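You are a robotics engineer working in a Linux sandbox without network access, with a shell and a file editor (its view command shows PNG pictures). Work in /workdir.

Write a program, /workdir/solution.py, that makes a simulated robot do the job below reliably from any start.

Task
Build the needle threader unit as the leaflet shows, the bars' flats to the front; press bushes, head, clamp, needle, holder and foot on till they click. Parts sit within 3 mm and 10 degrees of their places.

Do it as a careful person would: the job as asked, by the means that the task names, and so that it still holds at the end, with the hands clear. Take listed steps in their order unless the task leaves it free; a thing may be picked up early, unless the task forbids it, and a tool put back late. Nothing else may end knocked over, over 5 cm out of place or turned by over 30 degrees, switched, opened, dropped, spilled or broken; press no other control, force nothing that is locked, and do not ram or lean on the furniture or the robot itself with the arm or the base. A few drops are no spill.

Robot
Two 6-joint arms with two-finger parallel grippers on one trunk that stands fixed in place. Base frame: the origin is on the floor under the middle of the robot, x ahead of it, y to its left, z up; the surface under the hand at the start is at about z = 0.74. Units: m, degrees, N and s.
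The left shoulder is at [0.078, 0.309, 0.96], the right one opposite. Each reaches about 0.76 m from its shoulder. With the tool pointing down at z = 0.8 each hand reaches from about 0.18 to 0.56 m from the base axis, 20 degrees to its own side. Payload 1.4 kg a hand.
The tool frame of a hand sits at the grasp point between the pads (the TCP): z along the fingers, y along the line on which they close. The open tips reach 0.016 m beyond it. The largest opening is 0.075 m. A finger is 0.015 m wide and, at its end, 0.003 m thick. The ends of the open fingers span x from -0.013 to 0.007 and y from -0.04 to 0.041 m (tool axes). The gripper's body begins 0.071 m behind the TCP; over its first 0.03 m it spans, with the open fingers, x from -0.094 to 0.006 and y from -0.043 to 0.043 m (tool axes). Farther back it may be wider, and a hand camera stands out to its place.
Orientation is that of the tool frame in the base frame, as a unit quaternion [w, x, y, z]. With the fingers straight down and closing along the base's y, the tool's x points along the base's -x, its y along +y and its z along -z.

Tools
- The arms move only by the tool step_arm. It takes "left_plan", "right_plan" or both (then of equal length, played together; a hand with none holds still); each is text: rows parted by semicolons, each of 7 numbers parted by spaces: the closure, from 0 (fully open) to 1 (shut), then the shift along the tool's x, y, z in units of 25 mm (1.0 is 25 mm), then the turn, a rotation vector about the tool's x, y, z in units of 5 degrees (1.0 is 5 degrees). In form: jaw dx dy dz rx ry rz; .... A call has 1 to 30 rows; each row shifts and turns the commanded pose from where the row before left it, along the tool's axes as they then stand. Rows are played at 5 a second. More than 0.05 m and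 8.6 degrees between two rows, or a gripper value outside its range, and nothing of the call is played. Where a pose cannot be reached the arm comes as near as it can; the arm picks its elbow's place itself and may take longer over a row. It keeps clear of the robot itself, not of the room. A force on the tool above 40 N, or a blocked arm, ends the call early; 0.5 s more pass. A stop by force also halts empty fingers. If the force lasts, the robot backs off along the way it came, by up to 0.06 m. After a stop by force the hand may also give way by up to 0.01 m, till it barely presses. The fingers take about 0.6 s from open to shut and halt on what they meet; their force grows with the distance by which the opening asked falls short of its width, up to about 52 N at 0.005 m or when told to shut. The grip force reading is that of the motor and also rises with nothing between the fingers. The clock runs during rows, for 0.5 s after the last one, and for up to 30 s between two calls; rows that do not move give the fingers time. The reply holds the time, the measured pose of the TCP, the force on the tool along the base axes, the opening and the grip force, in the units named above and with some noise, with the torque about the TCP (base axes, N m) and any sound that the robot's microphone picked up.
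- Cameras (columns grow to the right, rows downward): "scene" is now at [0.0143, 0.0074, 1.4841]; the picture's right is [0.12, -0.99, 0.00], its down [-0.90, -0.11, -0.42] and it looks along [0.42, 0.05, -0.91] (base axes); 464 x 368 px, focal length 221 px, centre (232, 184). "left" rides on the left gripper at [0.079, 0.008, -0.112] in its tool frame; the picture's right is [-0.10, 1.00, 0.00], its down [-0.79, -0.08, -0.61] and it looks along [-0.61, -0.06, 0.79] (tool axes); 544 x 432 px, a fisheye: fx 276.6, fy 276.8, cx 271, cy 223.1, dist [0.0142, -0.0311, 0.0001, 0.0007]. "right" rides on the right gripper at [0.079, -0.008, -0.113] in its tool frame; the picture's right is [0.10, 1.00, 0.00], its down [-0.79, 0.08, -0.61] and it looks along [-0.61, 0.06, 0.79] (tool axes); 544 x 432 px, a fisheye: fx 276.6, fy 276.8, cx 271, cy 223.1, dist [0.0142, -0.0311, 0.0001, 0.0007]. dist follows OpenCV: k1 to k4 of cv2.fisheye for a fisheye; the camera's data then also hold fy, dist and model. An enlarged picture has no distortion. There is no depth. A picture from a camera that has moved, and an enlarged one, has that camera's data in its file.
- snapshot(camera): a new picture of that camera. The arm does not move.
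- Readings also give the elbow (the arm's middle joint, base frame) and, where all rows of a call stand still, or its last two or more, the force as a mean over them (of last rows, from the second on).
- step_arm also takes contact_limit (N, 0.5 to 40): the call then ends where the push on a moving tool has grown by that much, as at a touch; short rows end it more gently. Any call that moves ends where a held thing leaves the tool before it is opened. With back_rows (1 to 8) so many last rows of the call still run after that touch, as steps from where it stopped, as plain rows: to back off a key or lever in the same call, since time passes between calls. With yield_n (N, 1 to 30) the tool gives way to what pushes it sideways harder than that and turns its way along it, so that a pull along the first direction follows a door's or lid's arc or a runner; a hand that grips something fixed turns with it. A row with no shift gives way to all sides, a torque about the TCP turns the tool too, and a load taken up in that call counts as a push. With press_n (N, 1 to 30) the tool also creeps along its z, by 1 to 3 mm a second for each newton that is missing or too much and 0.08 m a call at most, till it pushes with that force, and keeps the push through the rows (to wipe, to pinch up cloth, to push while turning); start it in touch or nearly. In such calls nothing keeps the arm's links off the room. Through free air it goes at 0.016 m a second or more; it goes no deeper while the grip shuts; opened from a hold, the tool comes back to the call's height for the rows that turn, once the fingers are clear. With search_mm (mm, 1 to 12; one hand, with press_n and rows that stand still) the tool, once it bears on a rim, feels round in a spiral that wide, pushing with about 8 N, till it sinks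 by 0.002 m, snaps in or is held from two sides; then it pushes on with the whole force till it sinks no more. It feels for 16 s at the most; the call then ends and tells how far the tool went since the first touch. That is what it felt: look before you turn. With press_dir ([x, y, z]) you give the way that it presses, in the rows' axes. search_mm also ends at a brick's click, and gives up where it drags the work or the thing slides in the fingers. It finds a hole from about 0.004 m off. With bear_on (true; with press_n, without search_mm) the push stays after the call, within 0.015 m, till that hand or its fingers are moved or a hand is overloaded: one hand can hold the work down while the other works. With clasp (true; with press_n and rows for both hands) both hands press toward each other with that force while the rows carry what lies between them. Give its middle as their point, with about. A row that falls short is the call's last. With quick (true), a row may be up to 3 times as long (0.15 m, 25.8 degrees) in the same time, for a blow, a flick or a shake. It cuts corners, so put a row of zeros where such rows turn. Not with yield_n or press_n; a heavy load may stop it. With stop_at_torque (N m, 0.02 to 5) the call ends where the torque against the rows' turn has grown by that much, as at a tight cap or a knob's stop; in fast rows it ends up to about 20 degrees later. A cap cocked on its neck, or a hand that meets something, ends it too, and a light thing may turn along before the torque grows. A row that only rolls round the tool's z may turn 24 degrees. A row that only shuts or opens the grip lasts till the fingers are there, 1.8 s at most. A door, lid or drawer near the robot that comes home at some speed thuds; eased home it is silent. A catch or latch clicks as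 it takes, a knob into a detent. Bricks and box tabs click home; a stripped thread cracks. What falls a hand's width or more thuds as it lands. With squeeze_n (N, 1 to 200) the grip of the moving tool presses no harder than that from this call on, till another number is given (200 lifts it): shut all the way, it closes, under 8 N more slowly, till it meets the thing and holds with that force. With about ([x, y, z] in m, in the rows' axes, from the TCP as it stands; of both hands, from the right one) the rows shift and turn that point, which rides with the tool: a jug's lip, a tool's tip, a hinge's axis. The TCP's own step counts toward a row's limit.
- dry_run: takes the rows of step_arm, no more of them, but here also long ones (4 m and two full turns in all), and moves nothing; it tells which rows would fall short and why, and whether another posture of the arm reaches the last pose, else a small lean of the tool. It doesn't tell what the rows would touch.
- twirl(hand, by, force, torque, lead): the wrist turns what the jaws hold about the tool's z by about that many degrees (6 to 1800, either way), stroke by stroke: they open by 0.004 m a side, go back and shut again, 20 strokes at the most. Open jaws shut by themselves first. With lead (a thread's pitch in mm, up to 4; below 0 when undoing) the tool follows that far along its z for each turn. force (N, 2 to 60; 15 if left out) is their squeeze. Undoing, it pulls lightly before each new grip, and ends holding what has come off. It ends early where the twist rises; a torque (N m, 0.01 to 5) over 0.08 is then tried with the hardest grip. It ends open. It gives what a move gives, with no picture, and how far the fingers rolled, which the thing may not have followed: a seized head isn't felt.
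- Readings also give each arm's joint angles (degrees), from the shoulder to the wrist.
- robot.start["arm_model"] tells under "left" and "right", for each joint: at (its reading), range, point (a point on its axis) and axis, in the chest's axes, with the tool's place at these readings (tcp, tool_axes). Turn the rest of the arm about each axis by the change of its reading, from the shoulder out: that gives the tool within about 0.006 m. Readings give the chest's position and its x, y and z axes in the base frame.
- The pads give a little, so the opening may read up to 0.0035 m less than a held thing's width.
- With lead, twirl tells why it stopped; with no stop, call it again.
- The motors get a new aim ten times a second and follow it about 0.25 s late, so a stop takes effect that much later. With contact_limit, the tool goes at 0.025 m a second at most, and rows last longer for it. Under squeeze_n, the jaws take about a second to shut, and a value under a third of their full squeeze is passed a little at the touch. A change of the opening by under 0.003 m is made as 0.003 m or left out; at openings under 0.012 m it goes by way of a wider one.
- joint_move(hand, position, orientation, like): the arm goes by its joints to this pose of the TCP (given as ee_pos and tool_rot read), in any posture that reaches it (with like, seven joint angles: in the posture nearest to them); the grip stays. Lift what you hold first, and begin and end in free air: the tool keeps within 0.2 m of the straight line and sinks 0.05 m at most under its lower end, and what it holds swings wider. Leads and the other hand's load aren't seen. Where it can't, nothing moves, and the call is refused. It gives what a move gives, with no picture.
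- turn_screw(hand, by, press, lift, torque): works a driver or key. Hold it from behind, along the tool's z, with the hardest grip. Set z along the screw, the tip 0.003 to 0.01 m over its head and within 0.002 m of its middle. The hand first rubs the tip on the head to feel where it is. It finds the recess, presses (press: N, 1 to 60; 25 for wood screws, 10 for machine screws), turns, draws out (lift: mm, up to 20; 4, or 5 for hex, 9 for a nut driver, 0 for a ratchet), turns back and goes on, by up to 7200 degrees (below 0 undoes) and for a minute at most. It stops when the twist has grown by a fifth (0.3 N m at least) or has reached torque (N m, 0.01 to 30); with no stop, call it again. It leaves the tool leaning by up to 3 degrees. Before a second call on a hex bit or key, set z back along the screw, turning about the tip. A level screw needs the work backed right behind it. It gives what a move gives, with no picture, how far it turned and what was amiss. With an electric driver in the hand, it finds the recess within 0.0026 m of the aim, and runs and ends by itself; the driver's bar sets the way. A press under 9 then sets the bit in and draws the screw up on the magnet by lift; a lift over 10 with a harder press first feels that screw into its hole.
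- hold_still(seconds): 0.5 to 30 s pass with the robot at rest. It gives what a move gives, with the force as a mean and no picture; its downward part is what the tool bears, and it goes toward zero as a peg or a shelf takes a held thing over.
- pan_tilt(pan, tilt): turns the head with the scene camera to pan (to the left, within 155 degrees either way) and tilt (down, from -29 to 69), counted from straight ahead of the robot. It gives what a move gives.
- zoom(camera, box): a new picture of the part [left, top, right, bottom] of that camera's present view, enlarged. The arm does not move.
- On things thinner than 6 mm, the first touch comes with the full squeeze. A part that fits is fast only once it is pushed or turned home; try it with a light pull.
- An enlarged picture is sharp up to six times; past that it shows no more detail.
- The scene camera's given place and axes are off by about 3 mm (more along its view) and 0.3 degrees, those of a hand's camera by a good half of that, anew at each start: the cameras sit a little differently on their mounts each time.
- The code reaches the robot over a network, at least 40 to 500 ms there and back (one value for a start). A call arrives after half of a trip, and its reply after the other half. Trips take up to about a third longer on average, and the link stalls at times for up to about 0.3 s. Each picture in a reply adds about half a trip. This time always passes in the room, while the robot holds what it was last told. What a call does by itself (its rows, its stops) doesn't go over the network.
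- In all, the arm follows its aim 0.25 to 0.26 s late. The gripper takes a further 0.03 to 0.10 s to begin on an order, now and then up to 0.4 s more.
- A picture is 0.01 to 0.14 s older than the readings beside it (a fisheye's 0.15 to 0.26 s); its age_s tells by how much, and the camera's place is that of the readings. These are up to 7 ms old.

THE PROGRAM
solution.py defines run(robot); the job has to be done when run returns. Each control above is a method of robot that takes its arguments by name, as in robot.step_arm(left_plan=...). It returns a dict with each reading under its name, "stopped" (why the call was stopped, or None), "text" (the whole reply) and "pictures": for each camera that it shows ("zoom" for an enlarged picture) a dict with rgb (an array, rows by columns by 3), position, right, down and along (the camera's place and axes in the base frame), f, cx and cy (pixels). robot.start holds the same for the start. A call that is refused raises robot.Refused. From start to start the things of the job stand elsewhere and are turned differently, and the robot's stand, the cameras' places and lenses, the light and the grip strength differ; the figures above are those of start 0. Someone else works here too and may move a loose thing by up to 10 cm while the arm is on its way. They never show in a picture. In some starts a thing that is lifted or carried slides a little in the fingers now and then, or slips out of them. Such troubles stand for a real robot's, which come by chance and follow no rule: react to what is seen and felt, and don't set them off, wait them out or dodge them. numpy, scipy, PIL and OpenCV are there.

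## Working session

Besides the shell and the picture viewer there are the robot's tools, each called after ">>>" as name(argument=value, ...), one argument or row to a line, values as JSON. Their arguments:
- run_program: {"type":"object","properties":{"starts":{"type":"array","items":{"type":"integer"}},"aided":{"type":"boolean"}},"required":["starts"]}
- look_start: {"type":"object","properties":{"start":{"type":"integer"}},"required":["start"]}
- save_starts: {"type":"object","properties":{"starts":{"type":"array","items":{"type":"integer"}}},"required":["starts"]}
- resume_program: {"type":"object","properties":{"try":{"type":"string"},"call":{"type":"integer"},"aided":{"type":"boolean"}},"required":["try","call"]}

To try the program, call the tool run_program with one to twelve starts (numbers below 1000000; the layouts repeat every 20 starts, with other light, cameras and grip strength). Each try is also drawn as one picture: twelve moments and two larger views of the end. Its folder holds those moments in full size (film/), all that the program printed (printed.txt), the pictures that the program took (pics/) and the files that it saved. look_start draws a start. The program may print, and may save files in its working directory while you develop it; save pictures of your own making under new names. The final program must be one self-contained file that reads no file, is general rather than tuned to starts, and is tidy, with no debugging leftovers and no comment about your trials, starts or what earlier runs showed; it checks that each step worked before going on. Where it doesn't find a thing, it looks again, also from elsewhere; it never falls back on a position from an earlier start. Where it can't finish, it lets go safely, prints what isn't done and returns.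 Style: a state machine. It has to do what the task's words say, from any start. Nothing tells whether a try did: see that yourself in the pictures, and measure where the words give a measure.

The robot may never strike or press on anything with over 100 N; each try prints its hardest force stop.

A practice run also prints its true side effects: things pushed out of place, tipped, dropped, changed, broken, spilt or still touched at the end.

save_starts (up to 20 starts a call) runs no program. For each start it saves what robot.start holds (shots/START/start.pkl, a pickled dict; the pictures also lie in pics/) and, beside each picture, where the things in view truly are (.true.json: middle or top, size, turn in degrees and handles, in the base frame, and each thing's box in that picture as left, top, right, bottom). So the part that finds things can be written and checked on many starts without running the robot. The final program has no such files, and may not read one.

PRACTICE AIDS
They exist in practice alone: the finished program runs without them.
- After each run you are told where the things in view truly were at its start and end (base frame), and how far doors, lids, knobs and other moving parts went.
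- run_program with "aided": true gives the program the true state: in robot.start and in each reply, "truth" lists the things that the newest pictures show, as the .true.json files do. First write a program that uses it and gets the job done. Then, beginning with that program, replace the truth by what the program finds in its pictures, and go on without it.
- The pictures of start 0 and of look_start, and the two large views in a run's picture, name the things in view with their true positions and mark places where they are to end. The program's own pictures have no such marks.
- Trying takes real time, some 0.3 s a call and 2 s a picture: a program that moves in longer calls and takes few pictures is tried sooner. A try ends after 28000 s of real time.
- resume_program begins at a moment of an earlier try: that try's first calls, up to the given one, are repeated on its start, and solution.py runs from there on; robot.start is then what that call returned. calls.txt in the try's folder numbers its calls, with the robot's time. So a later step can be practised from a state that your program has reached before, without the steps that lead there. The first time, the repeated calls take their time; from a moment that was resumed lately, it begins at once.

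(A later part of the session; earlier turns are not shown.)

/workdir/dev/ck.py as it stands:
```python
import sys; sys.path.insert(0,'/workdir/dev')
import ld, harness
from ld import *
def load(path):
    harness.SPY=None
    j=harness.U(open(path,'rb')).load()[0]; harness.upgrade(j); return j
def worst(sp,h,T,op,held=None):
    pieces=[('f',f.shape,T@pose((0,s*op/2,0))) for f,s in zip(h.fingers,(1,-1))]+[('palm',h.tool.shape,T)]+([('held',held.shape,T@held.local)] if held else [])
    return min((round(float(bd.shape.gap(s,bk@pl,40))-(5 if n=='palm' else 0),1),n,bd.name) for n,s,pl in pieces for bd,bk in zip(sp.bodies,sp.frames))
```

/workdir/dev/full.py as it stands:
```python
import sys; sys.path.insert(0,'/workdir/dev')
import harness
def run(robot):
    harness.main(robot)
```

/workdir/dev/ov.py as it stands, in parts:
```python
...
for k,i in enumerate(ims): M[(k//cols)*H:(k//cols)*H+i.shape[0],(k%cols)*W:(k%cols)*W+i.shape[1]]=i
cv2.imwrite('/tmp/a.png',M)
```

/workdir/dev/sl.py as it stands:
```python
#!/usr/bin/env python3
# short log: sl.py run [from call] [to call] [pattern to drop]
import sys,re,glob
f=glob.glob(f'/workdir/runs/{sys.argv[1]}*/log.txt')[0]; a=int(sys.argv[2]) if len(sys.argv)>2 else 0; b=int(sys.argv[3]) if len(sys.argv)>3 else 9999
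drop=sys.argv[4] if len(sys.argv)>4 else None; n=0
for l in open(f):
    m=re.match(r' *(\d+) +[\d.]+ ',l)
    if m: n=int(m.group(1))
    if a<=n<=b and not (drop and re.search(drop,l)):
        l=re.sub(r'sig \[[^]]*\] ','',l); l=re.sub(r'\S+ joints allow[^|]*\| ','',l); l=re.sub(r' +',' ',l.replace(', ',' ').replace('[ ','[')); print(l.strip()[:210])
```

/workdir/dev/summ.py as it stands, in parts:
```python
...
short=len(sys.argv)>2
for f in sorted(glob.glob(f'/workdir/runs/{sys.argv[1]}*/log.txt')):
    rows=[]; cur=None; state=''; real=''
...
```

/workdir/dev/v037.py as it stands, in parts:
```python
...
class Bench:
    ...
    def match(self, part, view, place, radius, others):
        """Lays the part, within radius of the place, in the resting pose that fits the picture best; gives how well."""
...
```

View /workdir/runs/037_start403/film.png

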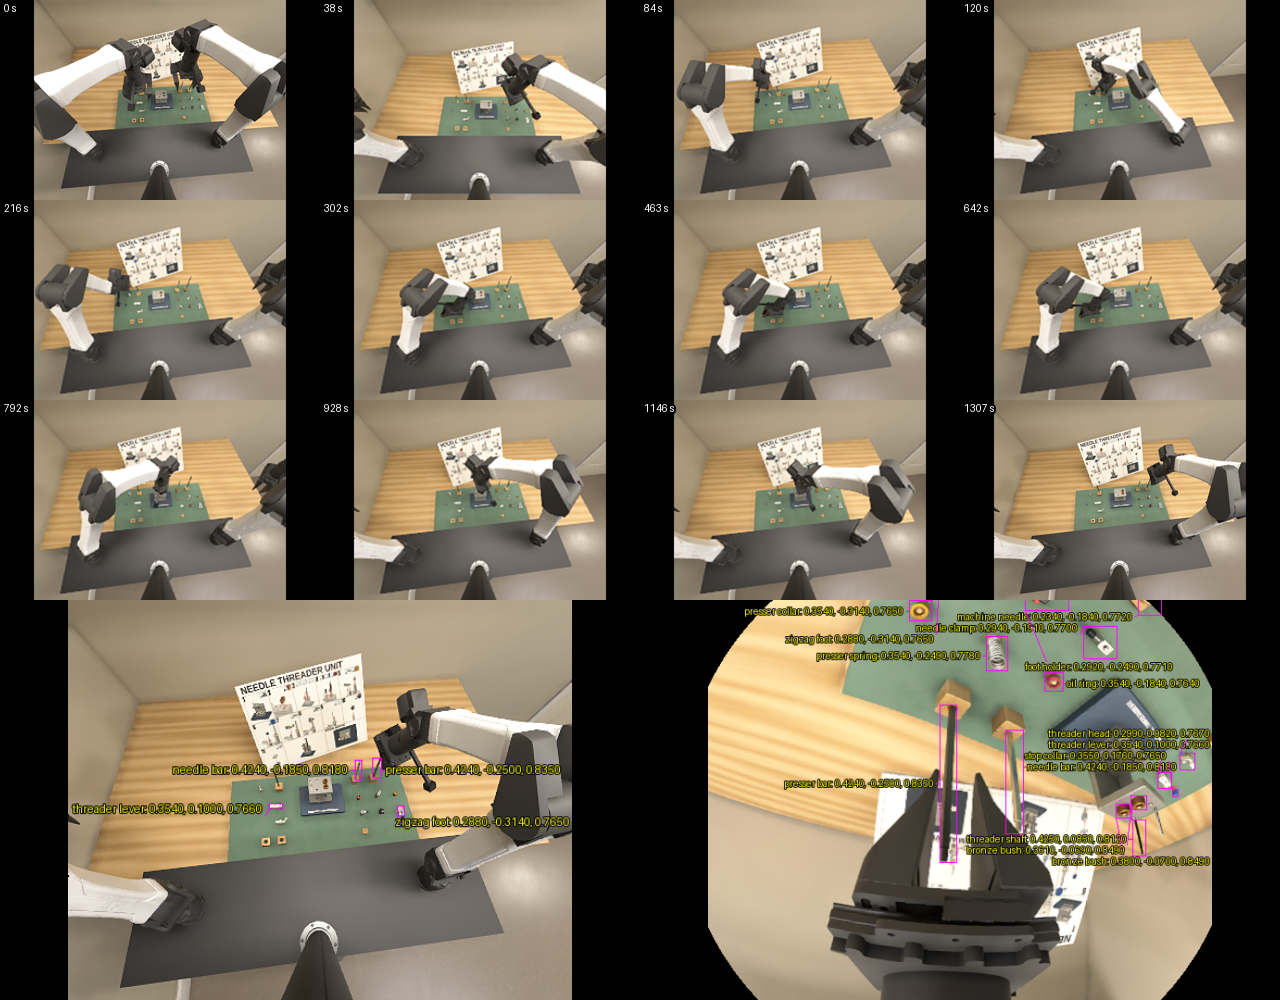

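```bash
cd /workdir; cp dev/full.py solution.py; tail -3 runs/037_start419/calls.txt; awk '{print $4}' runs/037_start419/calls.txt | tail -150 | uniq -c | tail -30 | tr '\n' ' '; cat dev/plantest.py; cat dev/setup.py
```

```text
701 1290.2 s zoom
702 1290.4 s zoom
703 1301.1 s step_arm
      6 zoom       1 joint_move       2 step_arm       1 snapshot       1 zoom       1 step_arm       1 pan_tilt       1 snapshot       6 zoom       1 step_arm       1 snapshot       6 zoom       1 step_arm       1 pan_tilt       1 snapshot       6 zoom       1 pan_tilt       1 snapshot       6 zoom       1 step_arm       1 snapshot       6 zoom       1 step_arm       1 pan_tilt       1 snapshot       6 zoom       1 step_arm       1 snapshot       6 zoom       1 step_arm import sys; sys.path.insert(0,'/workdir/dev')
from ld import *
class R: pass
import re
for no in map(int,sys.argv[1:]):
    r=R(); r.start=pickle.load(open(f'shots/{no}/start.pkl','rb'))
    th=json.load(open(f'shots/{no}/pics/000_scene.true.json'))['things']
    b=Bench(r); H=[Hand(r,'left'),Hand(r,'right')]
    sh=[t for t in th if t['name']=='threader shaft'][0]
    b.board.local=pose(np.r_[np.array(sh['centre'][:2])*1000-[70,135],753])
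    bs=[t for t in th if t['name']=='bronze bush']
    for p,t in zip(b.parts,bs):
        p.parent=None; p.local=pose(np.r_[np.array(t['centre'][:2])*1000,t['foot_top_z'][0]*1000+.2]); p.known=True
    print('\nlayout',no,b.board.local[:3,3],[p.local[:3,3] for p in b.parts[:2]])
    for p in b.parts:
        t0=time.time(); pl=plan_move(b,H,p)
        if pl is None: print(' ',p.name,'NONE',end=';')
        else:
            a,c=pl; f=lambda T:(round(np.degrees(np.arctan2(-T[0,1],T[1,1]))),round(np.degrees(np.arccos(-T[2,2]))))
            print(' ',''.join(w[:2] for w in p.name.split()),a.hand.name[0],f'{f(a.tool)[0]}>{f(c.tool)[0]}/{f(a.tool)[1]}','e%.0f,%.0f c%.0f'%(*[a.hand.errors.joints_for(s.tool)[2]/DEG for s in pl],a.cost+c.cost),end=';')
        p.parent=b.frame; p.local=p.seat; p.done=True
import sys; sys.path.insert(0,'/workdir/dev')
from ld import *
from ck import worst
class R: pass
def setup(no,upto=0):
    r=R(); r.start=pickle.load(open(f'/workdir/shots/{no}/start.pkl','rb'))
    th=json.load(open(f'/workdir/shots/{no}/pics/000_scene.true.json'))['things']
    b=Bench(r); H=[Hand(r,'left'),Hand(r,'right')]
    sh=[t for t in th if t['name']=='threader shaft'][0]
    b.board.local=pose(np.r_[np.array(sh['centre'][:2])*1000-[70,135],753])
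    bs=[t for t in th if t['name']=='bronze bush']
    for p,t in zip(b.parts,bs):
        p.parent=None; p.local=pose(np.r_[np.array(t['centre'][:2])*1000,t['foot_top_z'][0]*1000+.2]); p.known=True
    for p in b.parts[:upto]: p.parent=b.frame; p.local=p.seat; p.done=True; p.known=True
    return b,H
```

View /workdir/runs/037_start419/film.png

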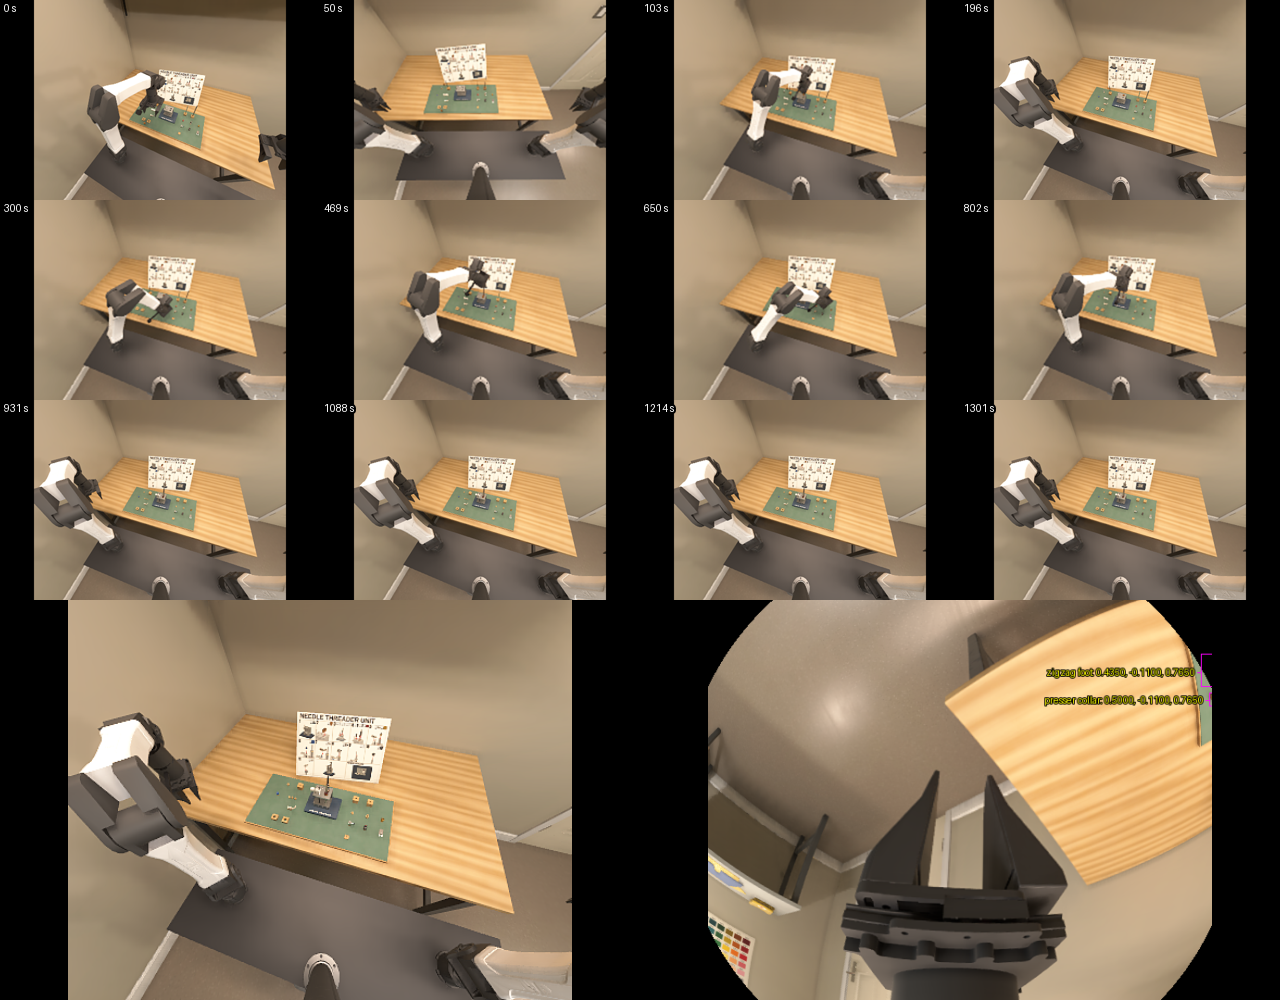

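```bash
cd /workdir; (time python3 dev/plantest.py 19 13) 2>&1 | cut -c1-900
```

```text
layout 19 [500. 155. 753.] [array([617. , 342. , 753.2]), array([347. , 312. , 753.2])]
  rebu l -15>-15/30 e67,91 c6;  frbu l 0>-15/20 e140,81 c4;  prba l -32>-32/45 e67,110 c5;  neba l -16>-16/40 e72,110 c4;  sh l -8>-8/35 e91,106 c5;  prsp l -45>0/35 e78,94 c8;  resp l 0>-90/35 e96,79 c9;  oiri l -30>0/35 e93,102 c5;  le l 0>0/35 e118,106 c5;  prco l -45>-15/40 e70,101 c7;  stco l 15>-45/30 e110,94 c4;  he l -90>-90/30 e102,72 c9;  cl l 0>0/25 e89,78 c6;  ne l 0>0/30 e109,84 c5;  ho l 0>0/30 e79,75 c7;  fo l 0>0/35 e62,83 c9;
layout 13 [350. 105. 753.] [array([507. , 235. , 740.2]), array([409. ,   3. , 753.2])]
  rebu l -15>-30/25 e102,117 c4;  frbu l 0>15/50 e118,130 c9;  prba l -24>-24/40 e87,132 c4;  neba l -16>-16/40 e101,134 c4;  sh l -8>-8/35 e131,132 c4;  prsp l -60>-15/20 e79,107 c6;  resp l 0>-90/35 e139,122 c6;  oiri l -45>0/35 e118,126 c5;  le l 0>0/35 e155,132 c5;  prco l -60>-15/30 e76,116 c5;  stco l 0>-45/25 e145,121 c3;  he l -90>-90/30 e144,114 c6;  cl l 0>0/8 e93,91 c5;  ne l -90>-90/20 e117,98 c4;  ho l 0>0/8 e74,81 c6;  fo r 0>35/0 e124,110 c3;
real	1m0.455s
user	1m0.462s
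sys	0m0.096s
```

>>> run_program(
  starts=[419,415,413,403],
  aided=true,
)

```text
start 419: the program ran to its end; ended at 1271 s after 700 calls; force stops 0; side effects: none; picture: runs/038_start419/film.png
truly, at the start (base frame, m): threader shaft middle [0.57, 0.29, 0.812], turned -90.0 degrees; needle bar middle [0.571, 0.02, 0.818], turned -90.0 degrees; presser bar middle [0.571, -0.045, 0.835], turned -90.0 degrees; oil ring middle [0.5, 0.02, 0.764], turned -90.0 degrees; presser spring middle [0.5, -0.045, 0.778], turned -90.0 degrees; presser collar middle [0.5, -0.11, 0.765], turned -90.0 degrees; threader lever middle [0.5, 0.305, 0.766], turned -90.0 degrees; stop collar middle [0.5, 0.38, 0.765], turned -90.0 degrees; bronze bush middle [0.617, 0.342, 0.761], turned -171.0 degrees; bronze bush middle [0.347, 0.312, 0.761], turned -14.0 degrees; threader head middle [0.445, 0.286, 0.767], turned -90.0 degrees; needle clamp middle [0.44, 0.014, 0.77], turned -90.0 degrees; foot holder middle [0.438, -0.045, 0.771], turned -90.0 degrees; zigzag foot middle [0.435, -0.11, 0.765], turned -90.0 degrees; head frame middle [0.5, 0.155, 0.818], turned -90.0 degrees; threader parts board middle [0.475, 0.155, 0.758], turned -90.0 degrees
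truly, at the end (base frame, m): threader shaft middle [0.492, 0.171, 0.838], turned -91.0 degrees; needle bar middle [0.499, 0.143, 0.844], turned -90.0 degrees; presser bar middle [0.517, 0.143, 0.861], turned -89.0 degrees; oil ring middle [0.498, 0.143, 0.861], turned -59.0 degrees; presser spring middle [0.517, 0.143, 0.874], turned -45.0 degrees; presser collar middle [0.517, 0.143, 0.895], turned -16.0 degrees; return spring middle [0.492, 0.171, 0.86], turned 179.0 degrees; threader lever middle [0.492, 0.186, 0.876], turned -91.0 degrees; stop collar middle [0.492, 0.172, 0.883], turned -137.0 degrees; bronze bush middle [0.498, 0.143, 0.849], turned -161.0 degrees; bronze bush middle [0.517, 0.143, 0.849], turned -24.0 degrees; threader head middle [0.496, 0.168, 0.893], turned -89.0 degrees; needle clamp middle [0.498, 0.136, 0.91], turned -90.0 degrees; machine needle middle [0.498, 0.143, 0.931], turned -92.0 degrees; foot holder middle [0.515, 0.143, 0.944], turned -90.0 degrees; zigzag foot middle [0.503, 0.143, 0.952], turned -90.0 degrees
All parts are fitted.

start 415: the program ran to its end; ended at 1318 s after 733 calls; force stops 0; side effects: none; picture: runs/038_start415/film.png
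truly, at the start (base frame, m): threader shaft middle [0.42, 0.14, 0.812], turned -90.0 degrees; needle bar middle [0.421, -0.13, 0.818], turned -90.0 degrees; presser bar middle [0.421, -0.195, 0.835], turned -90.0 degrees; oil ring middle [0.35, -0.13, 0.764], turned -90.0 degrees; presser spring middle [0.35, -0.195, 0.778], turned -90.0 degrees; presser collar middle [0.35, -0.26, 0.765], turned -90.0 degrees; return spring middle [0.42, 0.205, 0.772], turned -90.0 degrees; threader lever middle [0.35, 0.155, 0.766], turned -90.0 degrees; stop collar middle [0.35, 0.23, 0.765], turned -90.0 degrees; bronze bush middle [0.486, -0.071, 0.748], turned 15.0 degrees; bronze bush middle [0.367, -0.095, 0.761], turned 57.0 degrees; threader head middle [0.294, 0.136, 0.767], turned -90.0 degrees; needle clamp middle [0.29, -0.136, 0.77], turned -90.0 degrees; foot holder middle [0.288, -0.195, 0.771], turned -90.0 degrees; zigzag foot middle [0.285, -0.26, 0.765], turned -90.0 degrees; head frame middle [0.35, 0.005, 0.818], turned -90.0 degrees
truly, at the end (base frame, m): threader shaft middle [0.342, 0.021, 0.838], turned -89.0 degrees; needle bar middle [0.349, -0.007, 0.844], turned -89.0 degrees; presser bar middle [0.368, -0.006, 0.861], turned -90.0 degrees; oil ring middle [0.348, -0.007, 0.861], turned -120.0 degrees; presser spring middle [0.367, -0.007, 0.874], turned -105.0 degrees; presser collar middle [0.367, -0.007, 0.895], turned -61.0 degrees; return spring middle [0.342, 0.021, 0.86], turned -165.0 degrees; threader lever middle [0.342, 0.036, 0.876], turned -91.0 degrees; stop collar middle [0.342, 0.022, 0.883], turned -124.0 degrees; bronze bush middle [0.348, -0.007, 0.849], turned 14.0 degrees; bronze bush middle [0.367, -0.007, 0.849], turned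 57.0 degrees; threader head middle [0.346, 0.018, 0.893], turned -90.0 degrees; needle clamp middle [0.348, -0.013, 0.91], turned -90.0 degrees; machine needle middle [0.348, -0.007, 0.931], turned -90.0 degrees; foot holder middle [0.365, -0.007, 0.944], turned -90.0 degrees; zigzag foot middle [0.353, -0.006, 0.953], turned -91.0 degrees
All parts are fitted.

start 413: the program ran to its end; ended at 1430 s after 787 calls; force stops 0; side effects: none; picture: runs/038_start413/film.png
truly, at the start (base frame, m): threader shaft middle [0.42, 0.24, 0.812], turned -90.0 degrees; needle bar middle [0.421, -0.03, 0.818], turned -90.0 degrees; presser bar middle [0.421, -0.095, 0.835], turned -90.0 degrees; oil ring middle [0.35, -0.03, 0.764], turned -90.0 degrees; presser spring middle [0.35, -0.095, 0.778], turned -90.0 degrees; presser collar middle [0.35, -0.16, 0.765], turned -90.0 degrees; return spring middle [0.42, 0.305, 0.772], turned -90.0 degrees; threader lever middle [0.35, 0.255, 0.766], turned -90.0 degrees; stop collar middle [0.35, 0.33, 0.765], turned -90.0 degrees; bronze bush middle [0.507, 0.235, 0.748], turned -145.0 degrees; bronze bush middle [0.409, 0.003, 0.761], turned -22.0 degrees; threader head middle [0.294, 0.236, 0.767], turned -90.0 degrees; needle clamp middle [0.29, -0.036, 0.77], turned -90.0 degrees; foot holder middle [0.288, -0.095, 0.771], turned -90.0 degrees; zigzag foot middle [0.285, -0.16, 0.765], turned -90.0 degrees; head frame middle [0.35, 0.105, 0.818], turned -90.0 degrees
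truly, at the end (base frame, m): threader shaft middle [0.342, 0.121, 0.838], turned -86.0 degrees; needle bar middle [0.349, 0.093, 0.844], turned -91.0 degrees; presser bar middle [0.367, 0.093, 0.861], turned -89.0 degrees; oil ring middle [0.348, 0.093, 0.861], turned -45.0 degrees; presser spring middle [0.367, 0.093, 0.874], turned -45.0 degrees; presser collar middle [0.367, 0.093, 0.895], turned -45.0 degrees; return spring middle [0.342, 0.121, 0.86], turned 179.0 degrees; threader lever middle [0.342, 0.136, 0.876], turned -91.0 degrees; stop collar middle [0.342, 0.122, 0.883], turned -118.0 degrees; bronze bush middle [0.348, 0.093, 0.849], turned -128.0 degrees; bronze bush middle [0.367, 0.093, 0.849], turned -95.0 degrees; threader head middle [0.347, 0.119, 0.893], turned -81.0 degrees; needle clamp middle [0.348, 0.087, 0.91], turned -89.0 degrees; machine needle middle [0.348, 0.093, 0.931], turned -90.0 degrees; foot holder middle [0.364, 0.093, 0.944], turned -90.0 degrees; zigzag foot middle [0.352, 0.093, 0.952], turned -92.0 degrees
All parts are fitted.

start 403: the program ran to its end; ended at 124 s after 78 calls; force stops 0; side effects: none; picture: runs/038_start403/film.png
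truly, at the start (base frame, m): threader shaft middle [0.42, 0.09, 0.812], turned -90.0 degrees; needle bar middle [0.421, -0.18, 0.818], turned -90.0 degrees; presser bar middle [0.421, -0.245, 0.835], turned -90.0 degrees; oil ring middle [0.35, -0.18, 0.764], turned -90.0 degrees; presser spring middle [0.35, -0.245, 0.778], turned -90.0 degrees; presser collar middle [0.35, -0.31, 0.765], turned -90.0 degrees; return spring middle [0.42, 0.155, 0.772], turned -90.0 degrees; threader lever middle [0.35, 0.105, 0.766], turned -90.0 degrees; stop collar middle [0.35, 0.18, 0.765], turned -90.0 degrees; bronze bush middle [0.418, 0.056, 0.761], turned -30.0 degrees; bronze bush middle [0.458, 0.168, 0.761], turned -81.0 degrees; threader head middle [0.295, 0.086, 0.767], turned -90.0 degrees; needle clamp middle [0.29, -0.186, 0.77], turned -90.0 degrees; foot holder middle [0.288, -0.245, 0.771], turned -90.0 degrees; zigzag foot middle [0.285, -0.31, 0.765], turned -90.0 degrees; head frame middle [0.35, -0.045, 0.818], turned -90.0 degrees
truly, at the end (base frame, m): threader shaft middle [0.42, 0.09, 0.812], turned -90.0 degrees; needle bar middle [0.421, -0.18, 0.818], turned -90.0 degrees; presser bar middle [0.421, -0.245, 0.835], turned -90.0 degrees; oil ring middle [0.35, -0.18, 0.764], turned -90.0 degrees; presser spring middle [0.35, -0.245, 0.778], turned -90.0 degrees; presser collar middle [0.35, -0.31, 0.765], turned -90.0 degrees; return spring middle [0.42, 0.155, 0.772], turned -90.0 degrees; threader lever middle [0.35, 0.105, 0.766], turned -90.0 degrees; bronze bush middle [0.418, 0.056, 0.761], turned -30.0 degrees; bronze bush middle [0.367, -0.057, 0.849], turned -107.0 degrees; needle clamp middle [0.29, -0.186, 0.77], turned -90.0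 degrees; machine needle middle [0.23, -0.18, 0.772], turned -90.0 degrees; foot holder middle [0.288, -0.245, 0.771], turned -90.0 degrees; zigzag foot middle [0.285, -0.31, 0.765], turned -90.0 degrees; head frame middle [0.35, -0.045, 0.818], turned -90.0 degrees; threader parts board middle [0.325, -0.045, 0.758], turned -90.0 degrees
/workdir/dev/harness.py:113: RuntimeWarning: invalid value encountered in arccos
  g=lambda T:(round(np.degrees(np.arctan2(-T[0,1],T[1,1]))),round(np.degrees(np.arccos(-T[2,2]))))
~~~~~~~^^^^^^^^^^^^^^^^^^^^
  File "/tmp/sol_cat.py", line 1418, in run
    state = state()
  File "/workdir/dev/harness.py", line 114, in f
    info=f'{j.hand.name} {g(j.pick.tool)} {g(j.place.tool)} at {j.part.world()[:3,3].round()}'
                                           ~^^^^^^^^^^^^^^
  File "/workdir/dev/harness.py", line 113, in <lambda>
    g=lambda T:(round(np.degrees(np.arctan2(-T[0,1],T[1,1]))),round(np.degrees(np.arccos(-T[2,2]))))
                                                              ~~~~~^^^^^^^^^^^^^^^^^^^^^^^^^^^^^^^^
ValueError: cannot convert float NaN to integer
```

```bash
cd /workdir; sed -i 's/np.arccos(-T\[2,2\])/np.arccos(min(-T[2,2],1))/' dev/harness.py; python3 dev/summ.py 038 short; python3 dev/sl.py 038_start403 20 80 'nudge|alt |slide|settle|real|push|wiggle' | cut -c1-150 | tail -22
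```

```text
038_start403 calls 78 real 137
    78 -             c0 n0  ValueError: cannot convert float NaN to integer
038_start413 calls 787 real 1528
    69 front bush   l-60>-88/32 l-88>-88/32 l-92>-88/32 l-74>-15/16  c98 n17  rel@129 w <snap> rel@164
   476 head         l-90>-90/30  c87 n31  w w w back_off@520 w w w back_off@541 w w w <snap>
   694 foot         r0>36/0 l36>0/16 l0>0/16  c92 n20  rel@765 <snap> rel@783
038_start415 calls 733 real 1388
    27 rear bush    r44>45/16  c88 n48  <snap>
   482 head         l-90>-90/25 r90>90/20  c95 n25  w w w back_off@514 w w w w w w <snap> rel@574
038_start419 calls 700 real 1386
    78 front bush   l-15>0/30 l-15>-15/20  c63 n13  w <snap> rel@138
   446 head         l-90>-90/30  c92 n30  w w w back_off@479 w w w back_off@497 w w w w w <snap>
   648 foot         l0>0/35 l0>0/30  c50 n7  <snap> rel@695
71 112.5 PRESS rear bush gap 14.7 off [-0.51 -0.36 1.23] tilt [-0.01 0.1 ] yaw -30.0
74 117.8 !! step_arm None heard: snap
75 119.0 RELEASE rear bush gap 14.7 off [-0.38 -0.1 0.29] tilt [0.17 0.11] yaw -29.8
77 123.5 CHECK rear bush
78 123.5 fit Z all 0.58/1302 part 0.79/144 left [-0.4 1.1 0.0 -0.1 -0.0 -0.1] rear bush [-0.0 -0.1 0.1 -0.2 0.0 0.4]
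78 123.5 true rear bush [0. 0.1 0.5] yaw -17/-30 tilt 0/0
78 123.5 CHOOSE rear bush
78 123.5 PLAN front bush
78 123.5 Traceback (most recent call last):
File "/workdir/dev/harness.py" line 126 in main
try: job.run(getattr(job,state))
~~~~~~~^^^^^^^^^^^^^^^^^^^^
File "/tmp/sol_cat.py" line 1418 in run
state = state()
File "/workdir/dev/harness.py" line 114 in f
info=f'{j.hand.name} {g(j.pick.tool)} {g(j.place.tool)} at {j.part.world()[:3,3].round()}'
~^^^^^^^^^^^^^^
File "/workdir/dev/harness.py" line 113 in <lambda>
g=lambda T:(round(np.degrees(np.arctan2(-T[0,1],T[1,1]))),round(np.degrees(np.arccos(-T[2,2]))))
~~~~~^^^^^^^^^^^^^^^^^^^^^^^^^^^^^^^^
ValueError: cannot convert float NaN to integer
```

```bash
cd /workdir; n=$(grep -m1 "PLAN head" runs/038_start413/log.txt | awk '{print $1}'); python3 dev/sl.py 038_start413 $n $((n+60)) 'nudge|alt |slide|settle|real|wiggle|fit' | cut -c1-140 | grep -v clamp | head -40
```

```text
476 897.0 true stop collar [0.4 -0.6 0.1] yaw -44/-45 tilt 6/3
476 897.0 CHOOSE stop collar
476 897.0 PLAN head
476 897.0 APPROACH head left (-90 30) (-90 30) at [284. 245. 757.]
480 906.5 true head [-0.4 -0.3 -0.1] yaw 0/0 tilt 0/0
481 906.5 true head [-0.4 -0.3 -0.1] yaw 0/0 tilt 0/0
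481 906.5 GRASP head
485 913.6 true head [-0.4 -0.3 -0.1] yaw 0/0 tilt 0/0
488 917.3 true head [0.5 0.9 -0.1] yaw 13/-0 tilt 1/0
488 917.3 LIFT head gap 7.3 off [-51.86 118.87 -126.77] tilt [0.15 -0.24] yaw -0.3 hold [-0.16 -0.54 -0.15 0.62 -0.05 -0.95]
489 920.4 CARRY head gap 7.3 off [-49.4 118.51 -104.6 ] tilt [-0.2 -0.24] yaw -0.2
491 927.2 true head [1.2 1. 0.4] yaw 13/-0 tilt 1/1
492 927.2 true head [0.7 1. 0.3] yaw 13/0 tilt 1/0
492 927.2 ALIGN head gap 7.3 off [1.76 -0.29 23.79] tilt [0.12 -0.24] yaw 0.1 hold [-0.12 -0.63 -0.02 0.79 0.41 -0.88]
497 934.3 true head [0.7 1.3 0.2] yaw 13/1 tilt 1/0
502 939.8 true head [-0.4 -1.7 -0.8] yaw 11/-1 tilt 2/2
510 949.0 true head [0.8 -1.5 -0.9] yaw 11/-1 tilt 2/2
514 954.3 ENGAGE head gap 7.3 off [0.76 -1.02 14.15] tilt [1.01 -1.72] yaw -1.2
515 955.7 push depth 9.6 xy [-0.5 -1.6] tilt [1.7 -2.1] M [0.05 0.02 0.01] F [-0.8 0.7 3.3]
516 957.1 push depth 9.6 xy [-0.6 -1.9] tilt [1.7 -2.1] M [0.06 -0.03 0.01] F [-2.4 0.4 4.2]
517 958.5 push depth 9.6 xy [-0.4 -1.8] tilt [1.9 -1.9] M [0.06 0.03 0. ] F [-1.7 1.6 5.8]
520 968.1 BACK_OFF head gap 7.3 off [0.13 -4.59 8.52] tilt [2.25 -1.81] yaw -1.4
520 968.1 LIFT head gap 7.3 off [0.13 -4.59 8.52] tilt [2.25 -1.81] yaw -1.4 hold [-0.35 0.69 0.14 4.22 1.17 -1.1 ]
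521 970.5 CARRY head gap 7.3 off [-1.08 -3.97 21.96] tilt [2.54 -1.9 ] yaw -1.3
523 972.3 true head [1. 0.3 0.2] yaw 11/-0 tilt 4/0
524 972.3 true head [0.6 0.5 0.2] yaw 11/-0 tilt 4/1
524 972.3 ALIGN head gap 7.3 off [-0.13 0.15 23.93] tilt [0.59 0.28] yaw -0.2 hold [-0.48 0.62 0.33 3.96 1.66 -1.33]
528 978.2 true head [1.3 -0. 0.4] yaw 11/1 tilt 4/1
531 981.2 true head [1.3 0.6 -0.1] yaw 10/-1 tilt 4/1
535 986.6 ENGAGE head gap 7.3 off [0.47 -0.6 12.22] tilt [-0.6 -0.22] yaw -0.3
536 988.1 push depth 8.7 xy [-0.7 -1.3] tilt [-0. -0.5] M [-0.02 -0.01 -0.01] F [-1. 0.3 1.5]
```

```bash
cd /workdir; cat > dev/grips.py <<'E'
import sys,re,glob
part=sys.argv[1]
for f in sorted(sum((glob.glob(f'/workdir/runs/{p}*/log.txt') for p in sys.argv[2:]),[])):
    out=[]; last=''; st=''
    for l in open(f):
        m=re.match(r' *\d+ +[\d.]+ +(.*)',l)
        if not m: continue
        t=m.group(1)
        g=re.match(rf'APPROACH {part} (left|right) \((\S+), (\S+)\)',t)
        if g: out.append(f'{g.group(1)[0]}{g.group(2)}/{g.group(3)}')
        g=re.match(rf'(?:true|MOVED) {part} \[(.*?)\] yaw (\S+) tilt (\S+)',t)
        if g: last=f'{g.group(2)} t{g.group(3)}'
        g=re.match(rf'(LIFT|ENGAGE|BACK_OFF|CHOOSE) {part}( gap (\S+))?',t)
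        if g and not (g.group(1)=='LIFT' and st=='BACK_OFF'): out.append(g.group(1)[0]+(':'+last if g.group(1)!='BACK_OFF' else '')+(f' g{g.group(3)}' if g.group(1)=='LIFT' else ''))
        if g: st=g.group(1)
    if out: print(f.split('/')[3][:3],f.split('/')[3][-3:],' | '.join(out))
E
python3 dev/grips.py head 03[1-8]
```

```text
031 200 r90/20 | L:0/-0 t0/0 g7.6 | E:-1/-1 t0/0 | C:1/0 t1/0
031 203 r90/20 | L:0/0 t1/0 g7.4 | E:-1/-1 t0/0 | C:0/-0 t0/0
031 204 l-90/30 | L:2/1 t0/1 g7.5 | E:2/1 t1/0 | C:2/2 t1/0
031 206 l-90/30 | L:4/-0 t1/1 g7.6 | E:6/1 t1/1 | B | E:5/-0 t2/0 | C:3/3 t2/2
031 207 l-90/30 | L:1/1 t0/0 g7.5 | E:1/1 t0/0 | C:1/1 t0/0
031 208 l-90/45 | L:0/0 t0/0 g7.6 | E:0/-0 t0/1 | C:1/0 t1/1
031 213 l-90/30 | L:1/-0 t1/0 g7.6 | E:1/1 t1/1 | B | E:1/-0 t0/0 | C:2/2 t1/1
031 215 r90/20 | L:0/0 t0/0 g7.5 | E:1/1 t1/1 | C:0/-1 t0/0
031 218 l-90/35 | L:0/-0 t0/0 g7.5 | E:-1/-1 t1/1 | C:0/-1 t1/0
031 219 l-90/30 | L:1/1 t0/0 g7.6 | E:0/0 t0/0 | C:1/1 t0/0
036 301 l-90/30 | L:3/1 t1/0 g7.6 | E:2/1 t1/1 | C:1/1 t0/1
036 302 l-90/30 | L:2/1 t0/0 g7.4 | E:0/1 t0/1 | C:1/1 t1/0
036 304 l-90/30 | L:2/1 t0/0 g7.6 | E:1/0 t1/1 | C:0/0 t0/1
036 308 l-90/45 | L:2/0 t0/0 g7.5 | E:1/0 t1/1 | C:2/2 t1/0
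036 309 r90/20 | L:0/1 t0/0 g7.6 | E:0/0 t1/1 | C:0/-0 t1/1
036 310 l-90/25 | L:3/2 t0/1 g7.6 | E:-2/-2 t1/0 | C:1/1 t2/2
036 311 l-90/25 | L:2/2 t0/0 g7.6 | E:1/0 t0/0 | C:1/1 t1/0
036 312 l-90/30 | L:7/1 t1/1 g7.4 | E:5/-0 t1/1 | C:5/5 t0/0
036 314 l-90/30 | L:2/1 t0/0 g7.6 | E:2/0 t1/2 | C:2/2 t1/0
036 316 r90/20 | L:0/0 t0/1 g7.6 | E:-1/-1 t1/1 | C:-2/-3 t1/2
036 317 r90/20 | L:0/0 t0/0 g7.6 | E:1/1 t1/0 | B | E:0/-0 t1/0 | C:0/0 t1/1
038 413 l-90/30 | L:13/-0 t1/0 g7.3 | E:11/-1 t2/2 | B | E:10/-1 t4/1 | B | E:10/-1 t4/1 | C:9/2 t1/2
038 415 l-90/25 | L:14/0 t1/0 g7.5 | E:13/1 t1/1 | B | E:14/1 t1/1 | r90/20 | C:0/0 t0/0
038 419 l-90/30 | L:1/0 t1/0 g7.4 | E:0/-0 t1/1 | B | E:2/1 t0/1 | B | E:2/0 t1/1 | C:1/1 t1/1
```

```bash
cd /workdir; ls runs/037_start419/pics | grep png | tail -42 | tr '\n' ' '; echo; grep -n joint_move runs/037_start419/calls.txt | tail -8 | tr '\n' ' '; echo; grep -n "joint_move\|hold_still" runs/037_start415/calls.txt | cut -d: -f2 | awk '$1>250' | tr '\n' ';'
```

```text
705_left.png 706_zoom.png 707_zoom.png 708_zoom.png 709_zoom.png 710_zoom.png 711_zoom.png 714_scene.png 715_zoom.png 716_zoom.png 717_zoom.png 718_zoom.png 719_zoom.png 720_zoom.png 722_scene.png 723_zoom.png 724_zoom.png 725_zoom.png 726_zoom.png 727_zoom.png 728_zoom.png 730_left.png 731_zoom.png 732_zoom.png 733_zoom.png 734_zoom.png 735_zoom.png 736_zoom.png 739_scene.png 740_zoom.png 741_zoom.png 742_zoom.png 743_zoom.png 744_zoom.png 745_zoom.png 747_left.png 748_zoom.png 749_zoom.png 750_zoom.png 751_zoom.png 752_zoom.png 753_zoom.png 
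412:412 767.9 s joint_move 443:443 830.6 s joint_move 491:491 948.1 s joint_move 538:538 1023.7 s joint_move 580:580 1096.4 s joint_move 594:594 1121.3 s joint_move 616:616 1161.2 s joint_move 639:639 1199.3 s joint_move 
261 464.3 s joint_move;292 521.1 s joint_move;337 605.7 s joint_move;379 679.9 s joint_move;426 765.7 s joint_move;465 847.0 s joint_move;479 884.3 s joint_move;493 916.9 s joint_move;532 1039.3 s joint_move;580 1166.2 s joint_move;598 1222.0 s joint_move;637 1327.1 s joint_move;643 1342.2 s joint_move;667 1405.8 s joint_move;683 1441.5 s joint_move;689 1459.1 s joint_move;727 1521.4 s hold_still;728 1524.7 s joint_move;742 1543.3 s hold_still;
```

```bash
cd /workdir; cat > dev/pv.py <<'E'
#!/usr/bin/env python3
# pv.py run cols index...: raw hand pictures by their number
import sys,glob,cv2,numpy as np
d=glob.glob(f'/workdir/runs/{sys.argv[1]}*')[0]; cols=int(sys.argv[2]); ims=[]
for n in sys.argv[3:]:
    f=sorted(glob.glob(d+'/pics/*.png'),key=lambda p:abs(int(p.split('/')[-1].split('_')[0])-int(n)))[0]
    im=cv2.imread(f)[::-1,::-1]; im=cv2.resize(im,(400,int(400*im.shape[0]/im.shape[1])),interpolation=cv2.INTER_AREA); cv2.putText(im,f.split('/')[-1][:-4],(3,16),0,0.55,(255,0,255),2); ims.append(im)
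H=max(i.shape[0] for i in ims);W=400
M=np.zeros((H*((len(ims)+cols-1)//cols),W*cols,3),np.uint8)
for k,i in enumerate(ims): M[(k//cols)*H:(k//cols)*H+i.shape[0],(k%cols)*W:(k%cols)*W+i.shape[1]]=i
cv2.imwrite('/tmp/a.png',M)
E
ls runs/037_start419/pics | grep png | awk -F_ '$1>470 && $1<560' | tr '\n' ' '; echo; ls runs/037_start415/pics | grep png | awk -F_ '$1>395 && $1<530' | sed 's/.png//' | tr '\n' ' '; cat runs/037_start419/pics/753_zoom.json | head -c 400
```

```text
472_zoom.png 476_left.png 477_zoom.png 481_zoom.png 491_zoom.png 495_left.png 496_zoom.png 500_zoom.png 505_zoom.png 508_left.png 509_zoom.png 514_zoom.png 522_zoom.png 527_scene.png 528_zoom.png 529_zoom.png 530_zoom.png 531_zoom.png 532_zoom.png 533_zoom.png 535_scene.png 536_zoom.png 537_zoom.png 538_zoom.png 539_zoom.png 540_zoom.png 541_zoom.png 545_left.png 546_zoom.png 549_scene.png 550_zoom.png 551_zoom.png 552_zoom.png 553_zoom.png 554_zoom.png 555_zoom.png 557_scene.png 558_zoom.png 559_zoom.png 
405_zoom 420_zoom 425_right 426_zoom 432_zoom 435_zoom 440_zoom 443_right 444_zoom 450_zoom 467_zoom 475_left 476_zoom 480_zoom 484_zoom 488_left 489_zoom 493_zoom 495_zoom 508_zoom 515_right 516_zoom 519_scene 520_zoom 521_zoom 522_zoom 523_zoom 524_zoom 525_zoom 529_right {"position": [0.2889, 0.3099, 1.0818], "right": [0.455, 0.8899, 0.0329], "down": [0.5138, -0.2926, 0.8065], "along": [0.7273, -0.35, -0.5904], "f": 353.5, "cx": -19.5, "cy": 463.1, "age_s": 0.22}
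```

```bash
cd /workdir; python3 dev/pv.py 037_start419 4 496 505 508 509 514 522 545 546
```

```text
(no output)
```

View /tmp/a.png

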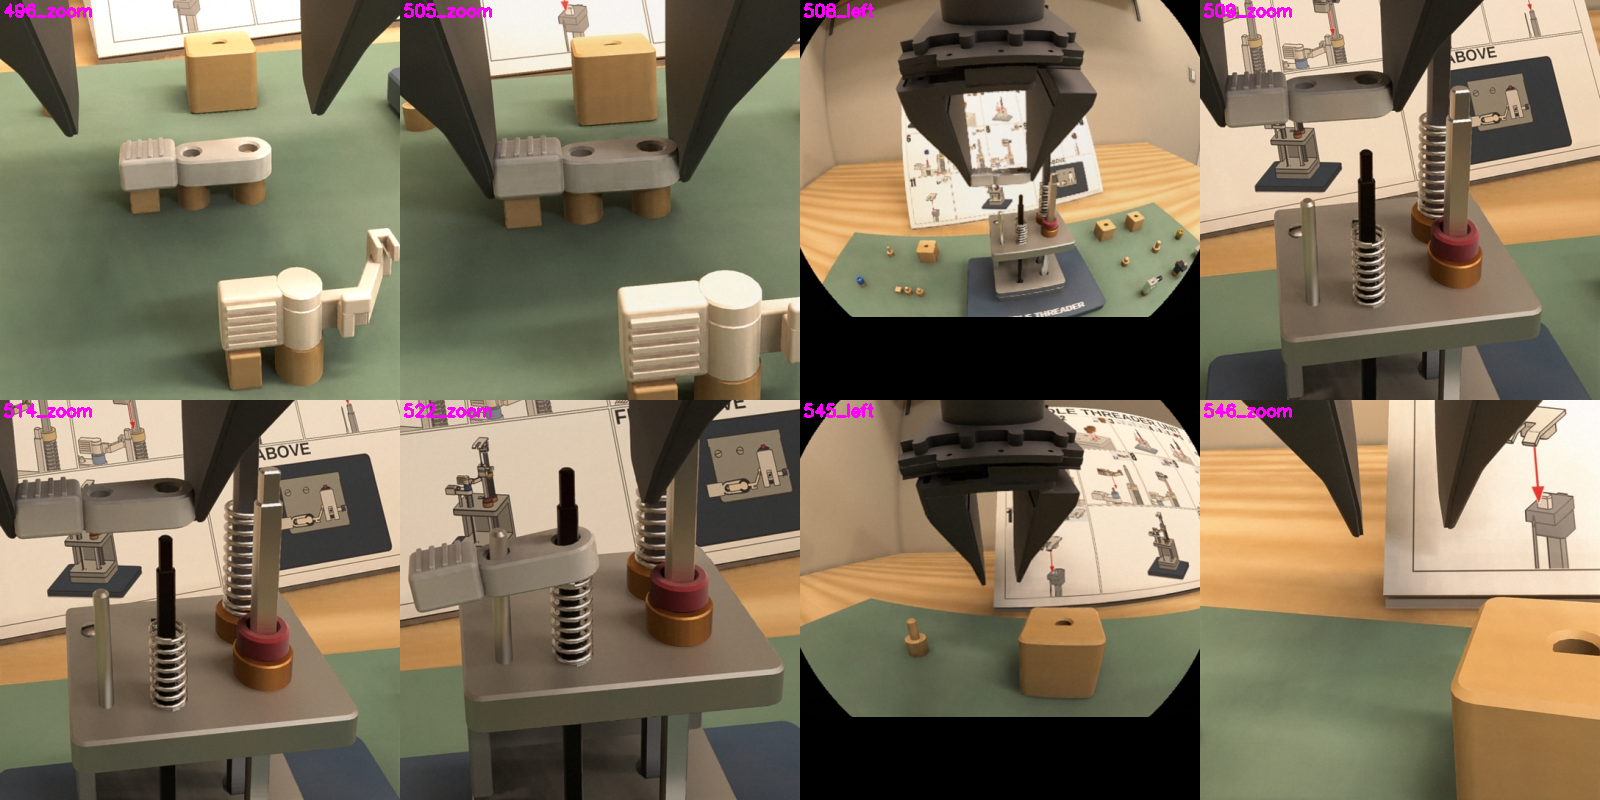

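```bash
cd /workdir; sed -n '462,500p' runs/037_start419/calls.txt | tr '\n' ';'; echo; ls runs/037_start419/pics | grep "scene.png" | tr '\n' ' '; echo;  ls runs/037_start415/pics | grep "scene.png" | tr '\n' ' '; python3 dev/pv.py 037_start415 4 405 425 426 443 444 467 475 476 488 489 515 516
```

```text
462 867.1 s step_arm;463 868.4 s step_arm;464 868.6 s zoom;465 870.3 s step_arm;466 871.8 s step_arm;467 873.3 s step_arm;468 876.2 s step_arm;469 878.5 s step_arm;470 879.9 s step_arm;471 883.2 s step_arm;472 883.4 s zoom;473 920.1 s step_arm;474 921.0 s step_arm;475 922.2 s pan_tilt;476 922.3 s snapshot;477 922.6 s zoom;478 922.8 s zoom;479 923.1 s zoom;480 923.3 s zoom;481 923.6 s zoom;482 923.9 s zoom;483 931.2 s pan_tilt;484 931.4 s snapshot;485 931.6 s zoom;486 931.9 s zoom;487 932.1 s zoom;488 932.4 s zoom;489 932.6 s zoom;490 932.9 s zoom;491 948.1 s joint_move;492 949.5 s step_arm;493 956.1 s step_arm;494 956.3 s snapshot;495 956.7 s zoom;496 963.8 s step_arm;497 964.9 s pan_tilt;498 965.1 s snapshot;499 965.4 s zoom;500 965.8 s zoom;
000_scene.png 004_scene.png 038_scene.png 124_scene.png 140_scene.png 156_scene.png 527_scene.png 535_scene.png 549_scene.png 557_scene.png 574_scene.png 599_scene.png 607_scene.png 624_scene.png 638_scene.png 652_scene.png 675_scene.png 697_scene.png 714_scene.png 722_scene.png 739_scene.png 
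000_scene.png 004_scene.png 035_scene.png 054_scene.png 247_scene.png 519_scene.png 533_scene.png 548_scene.png 556_scene.png 572_scene.png 588_scene.png 596_scene.png 612_scene.png 639_scene.png 655_scene.png 679_scene.png 702_scene.png 725_scene.png 
```

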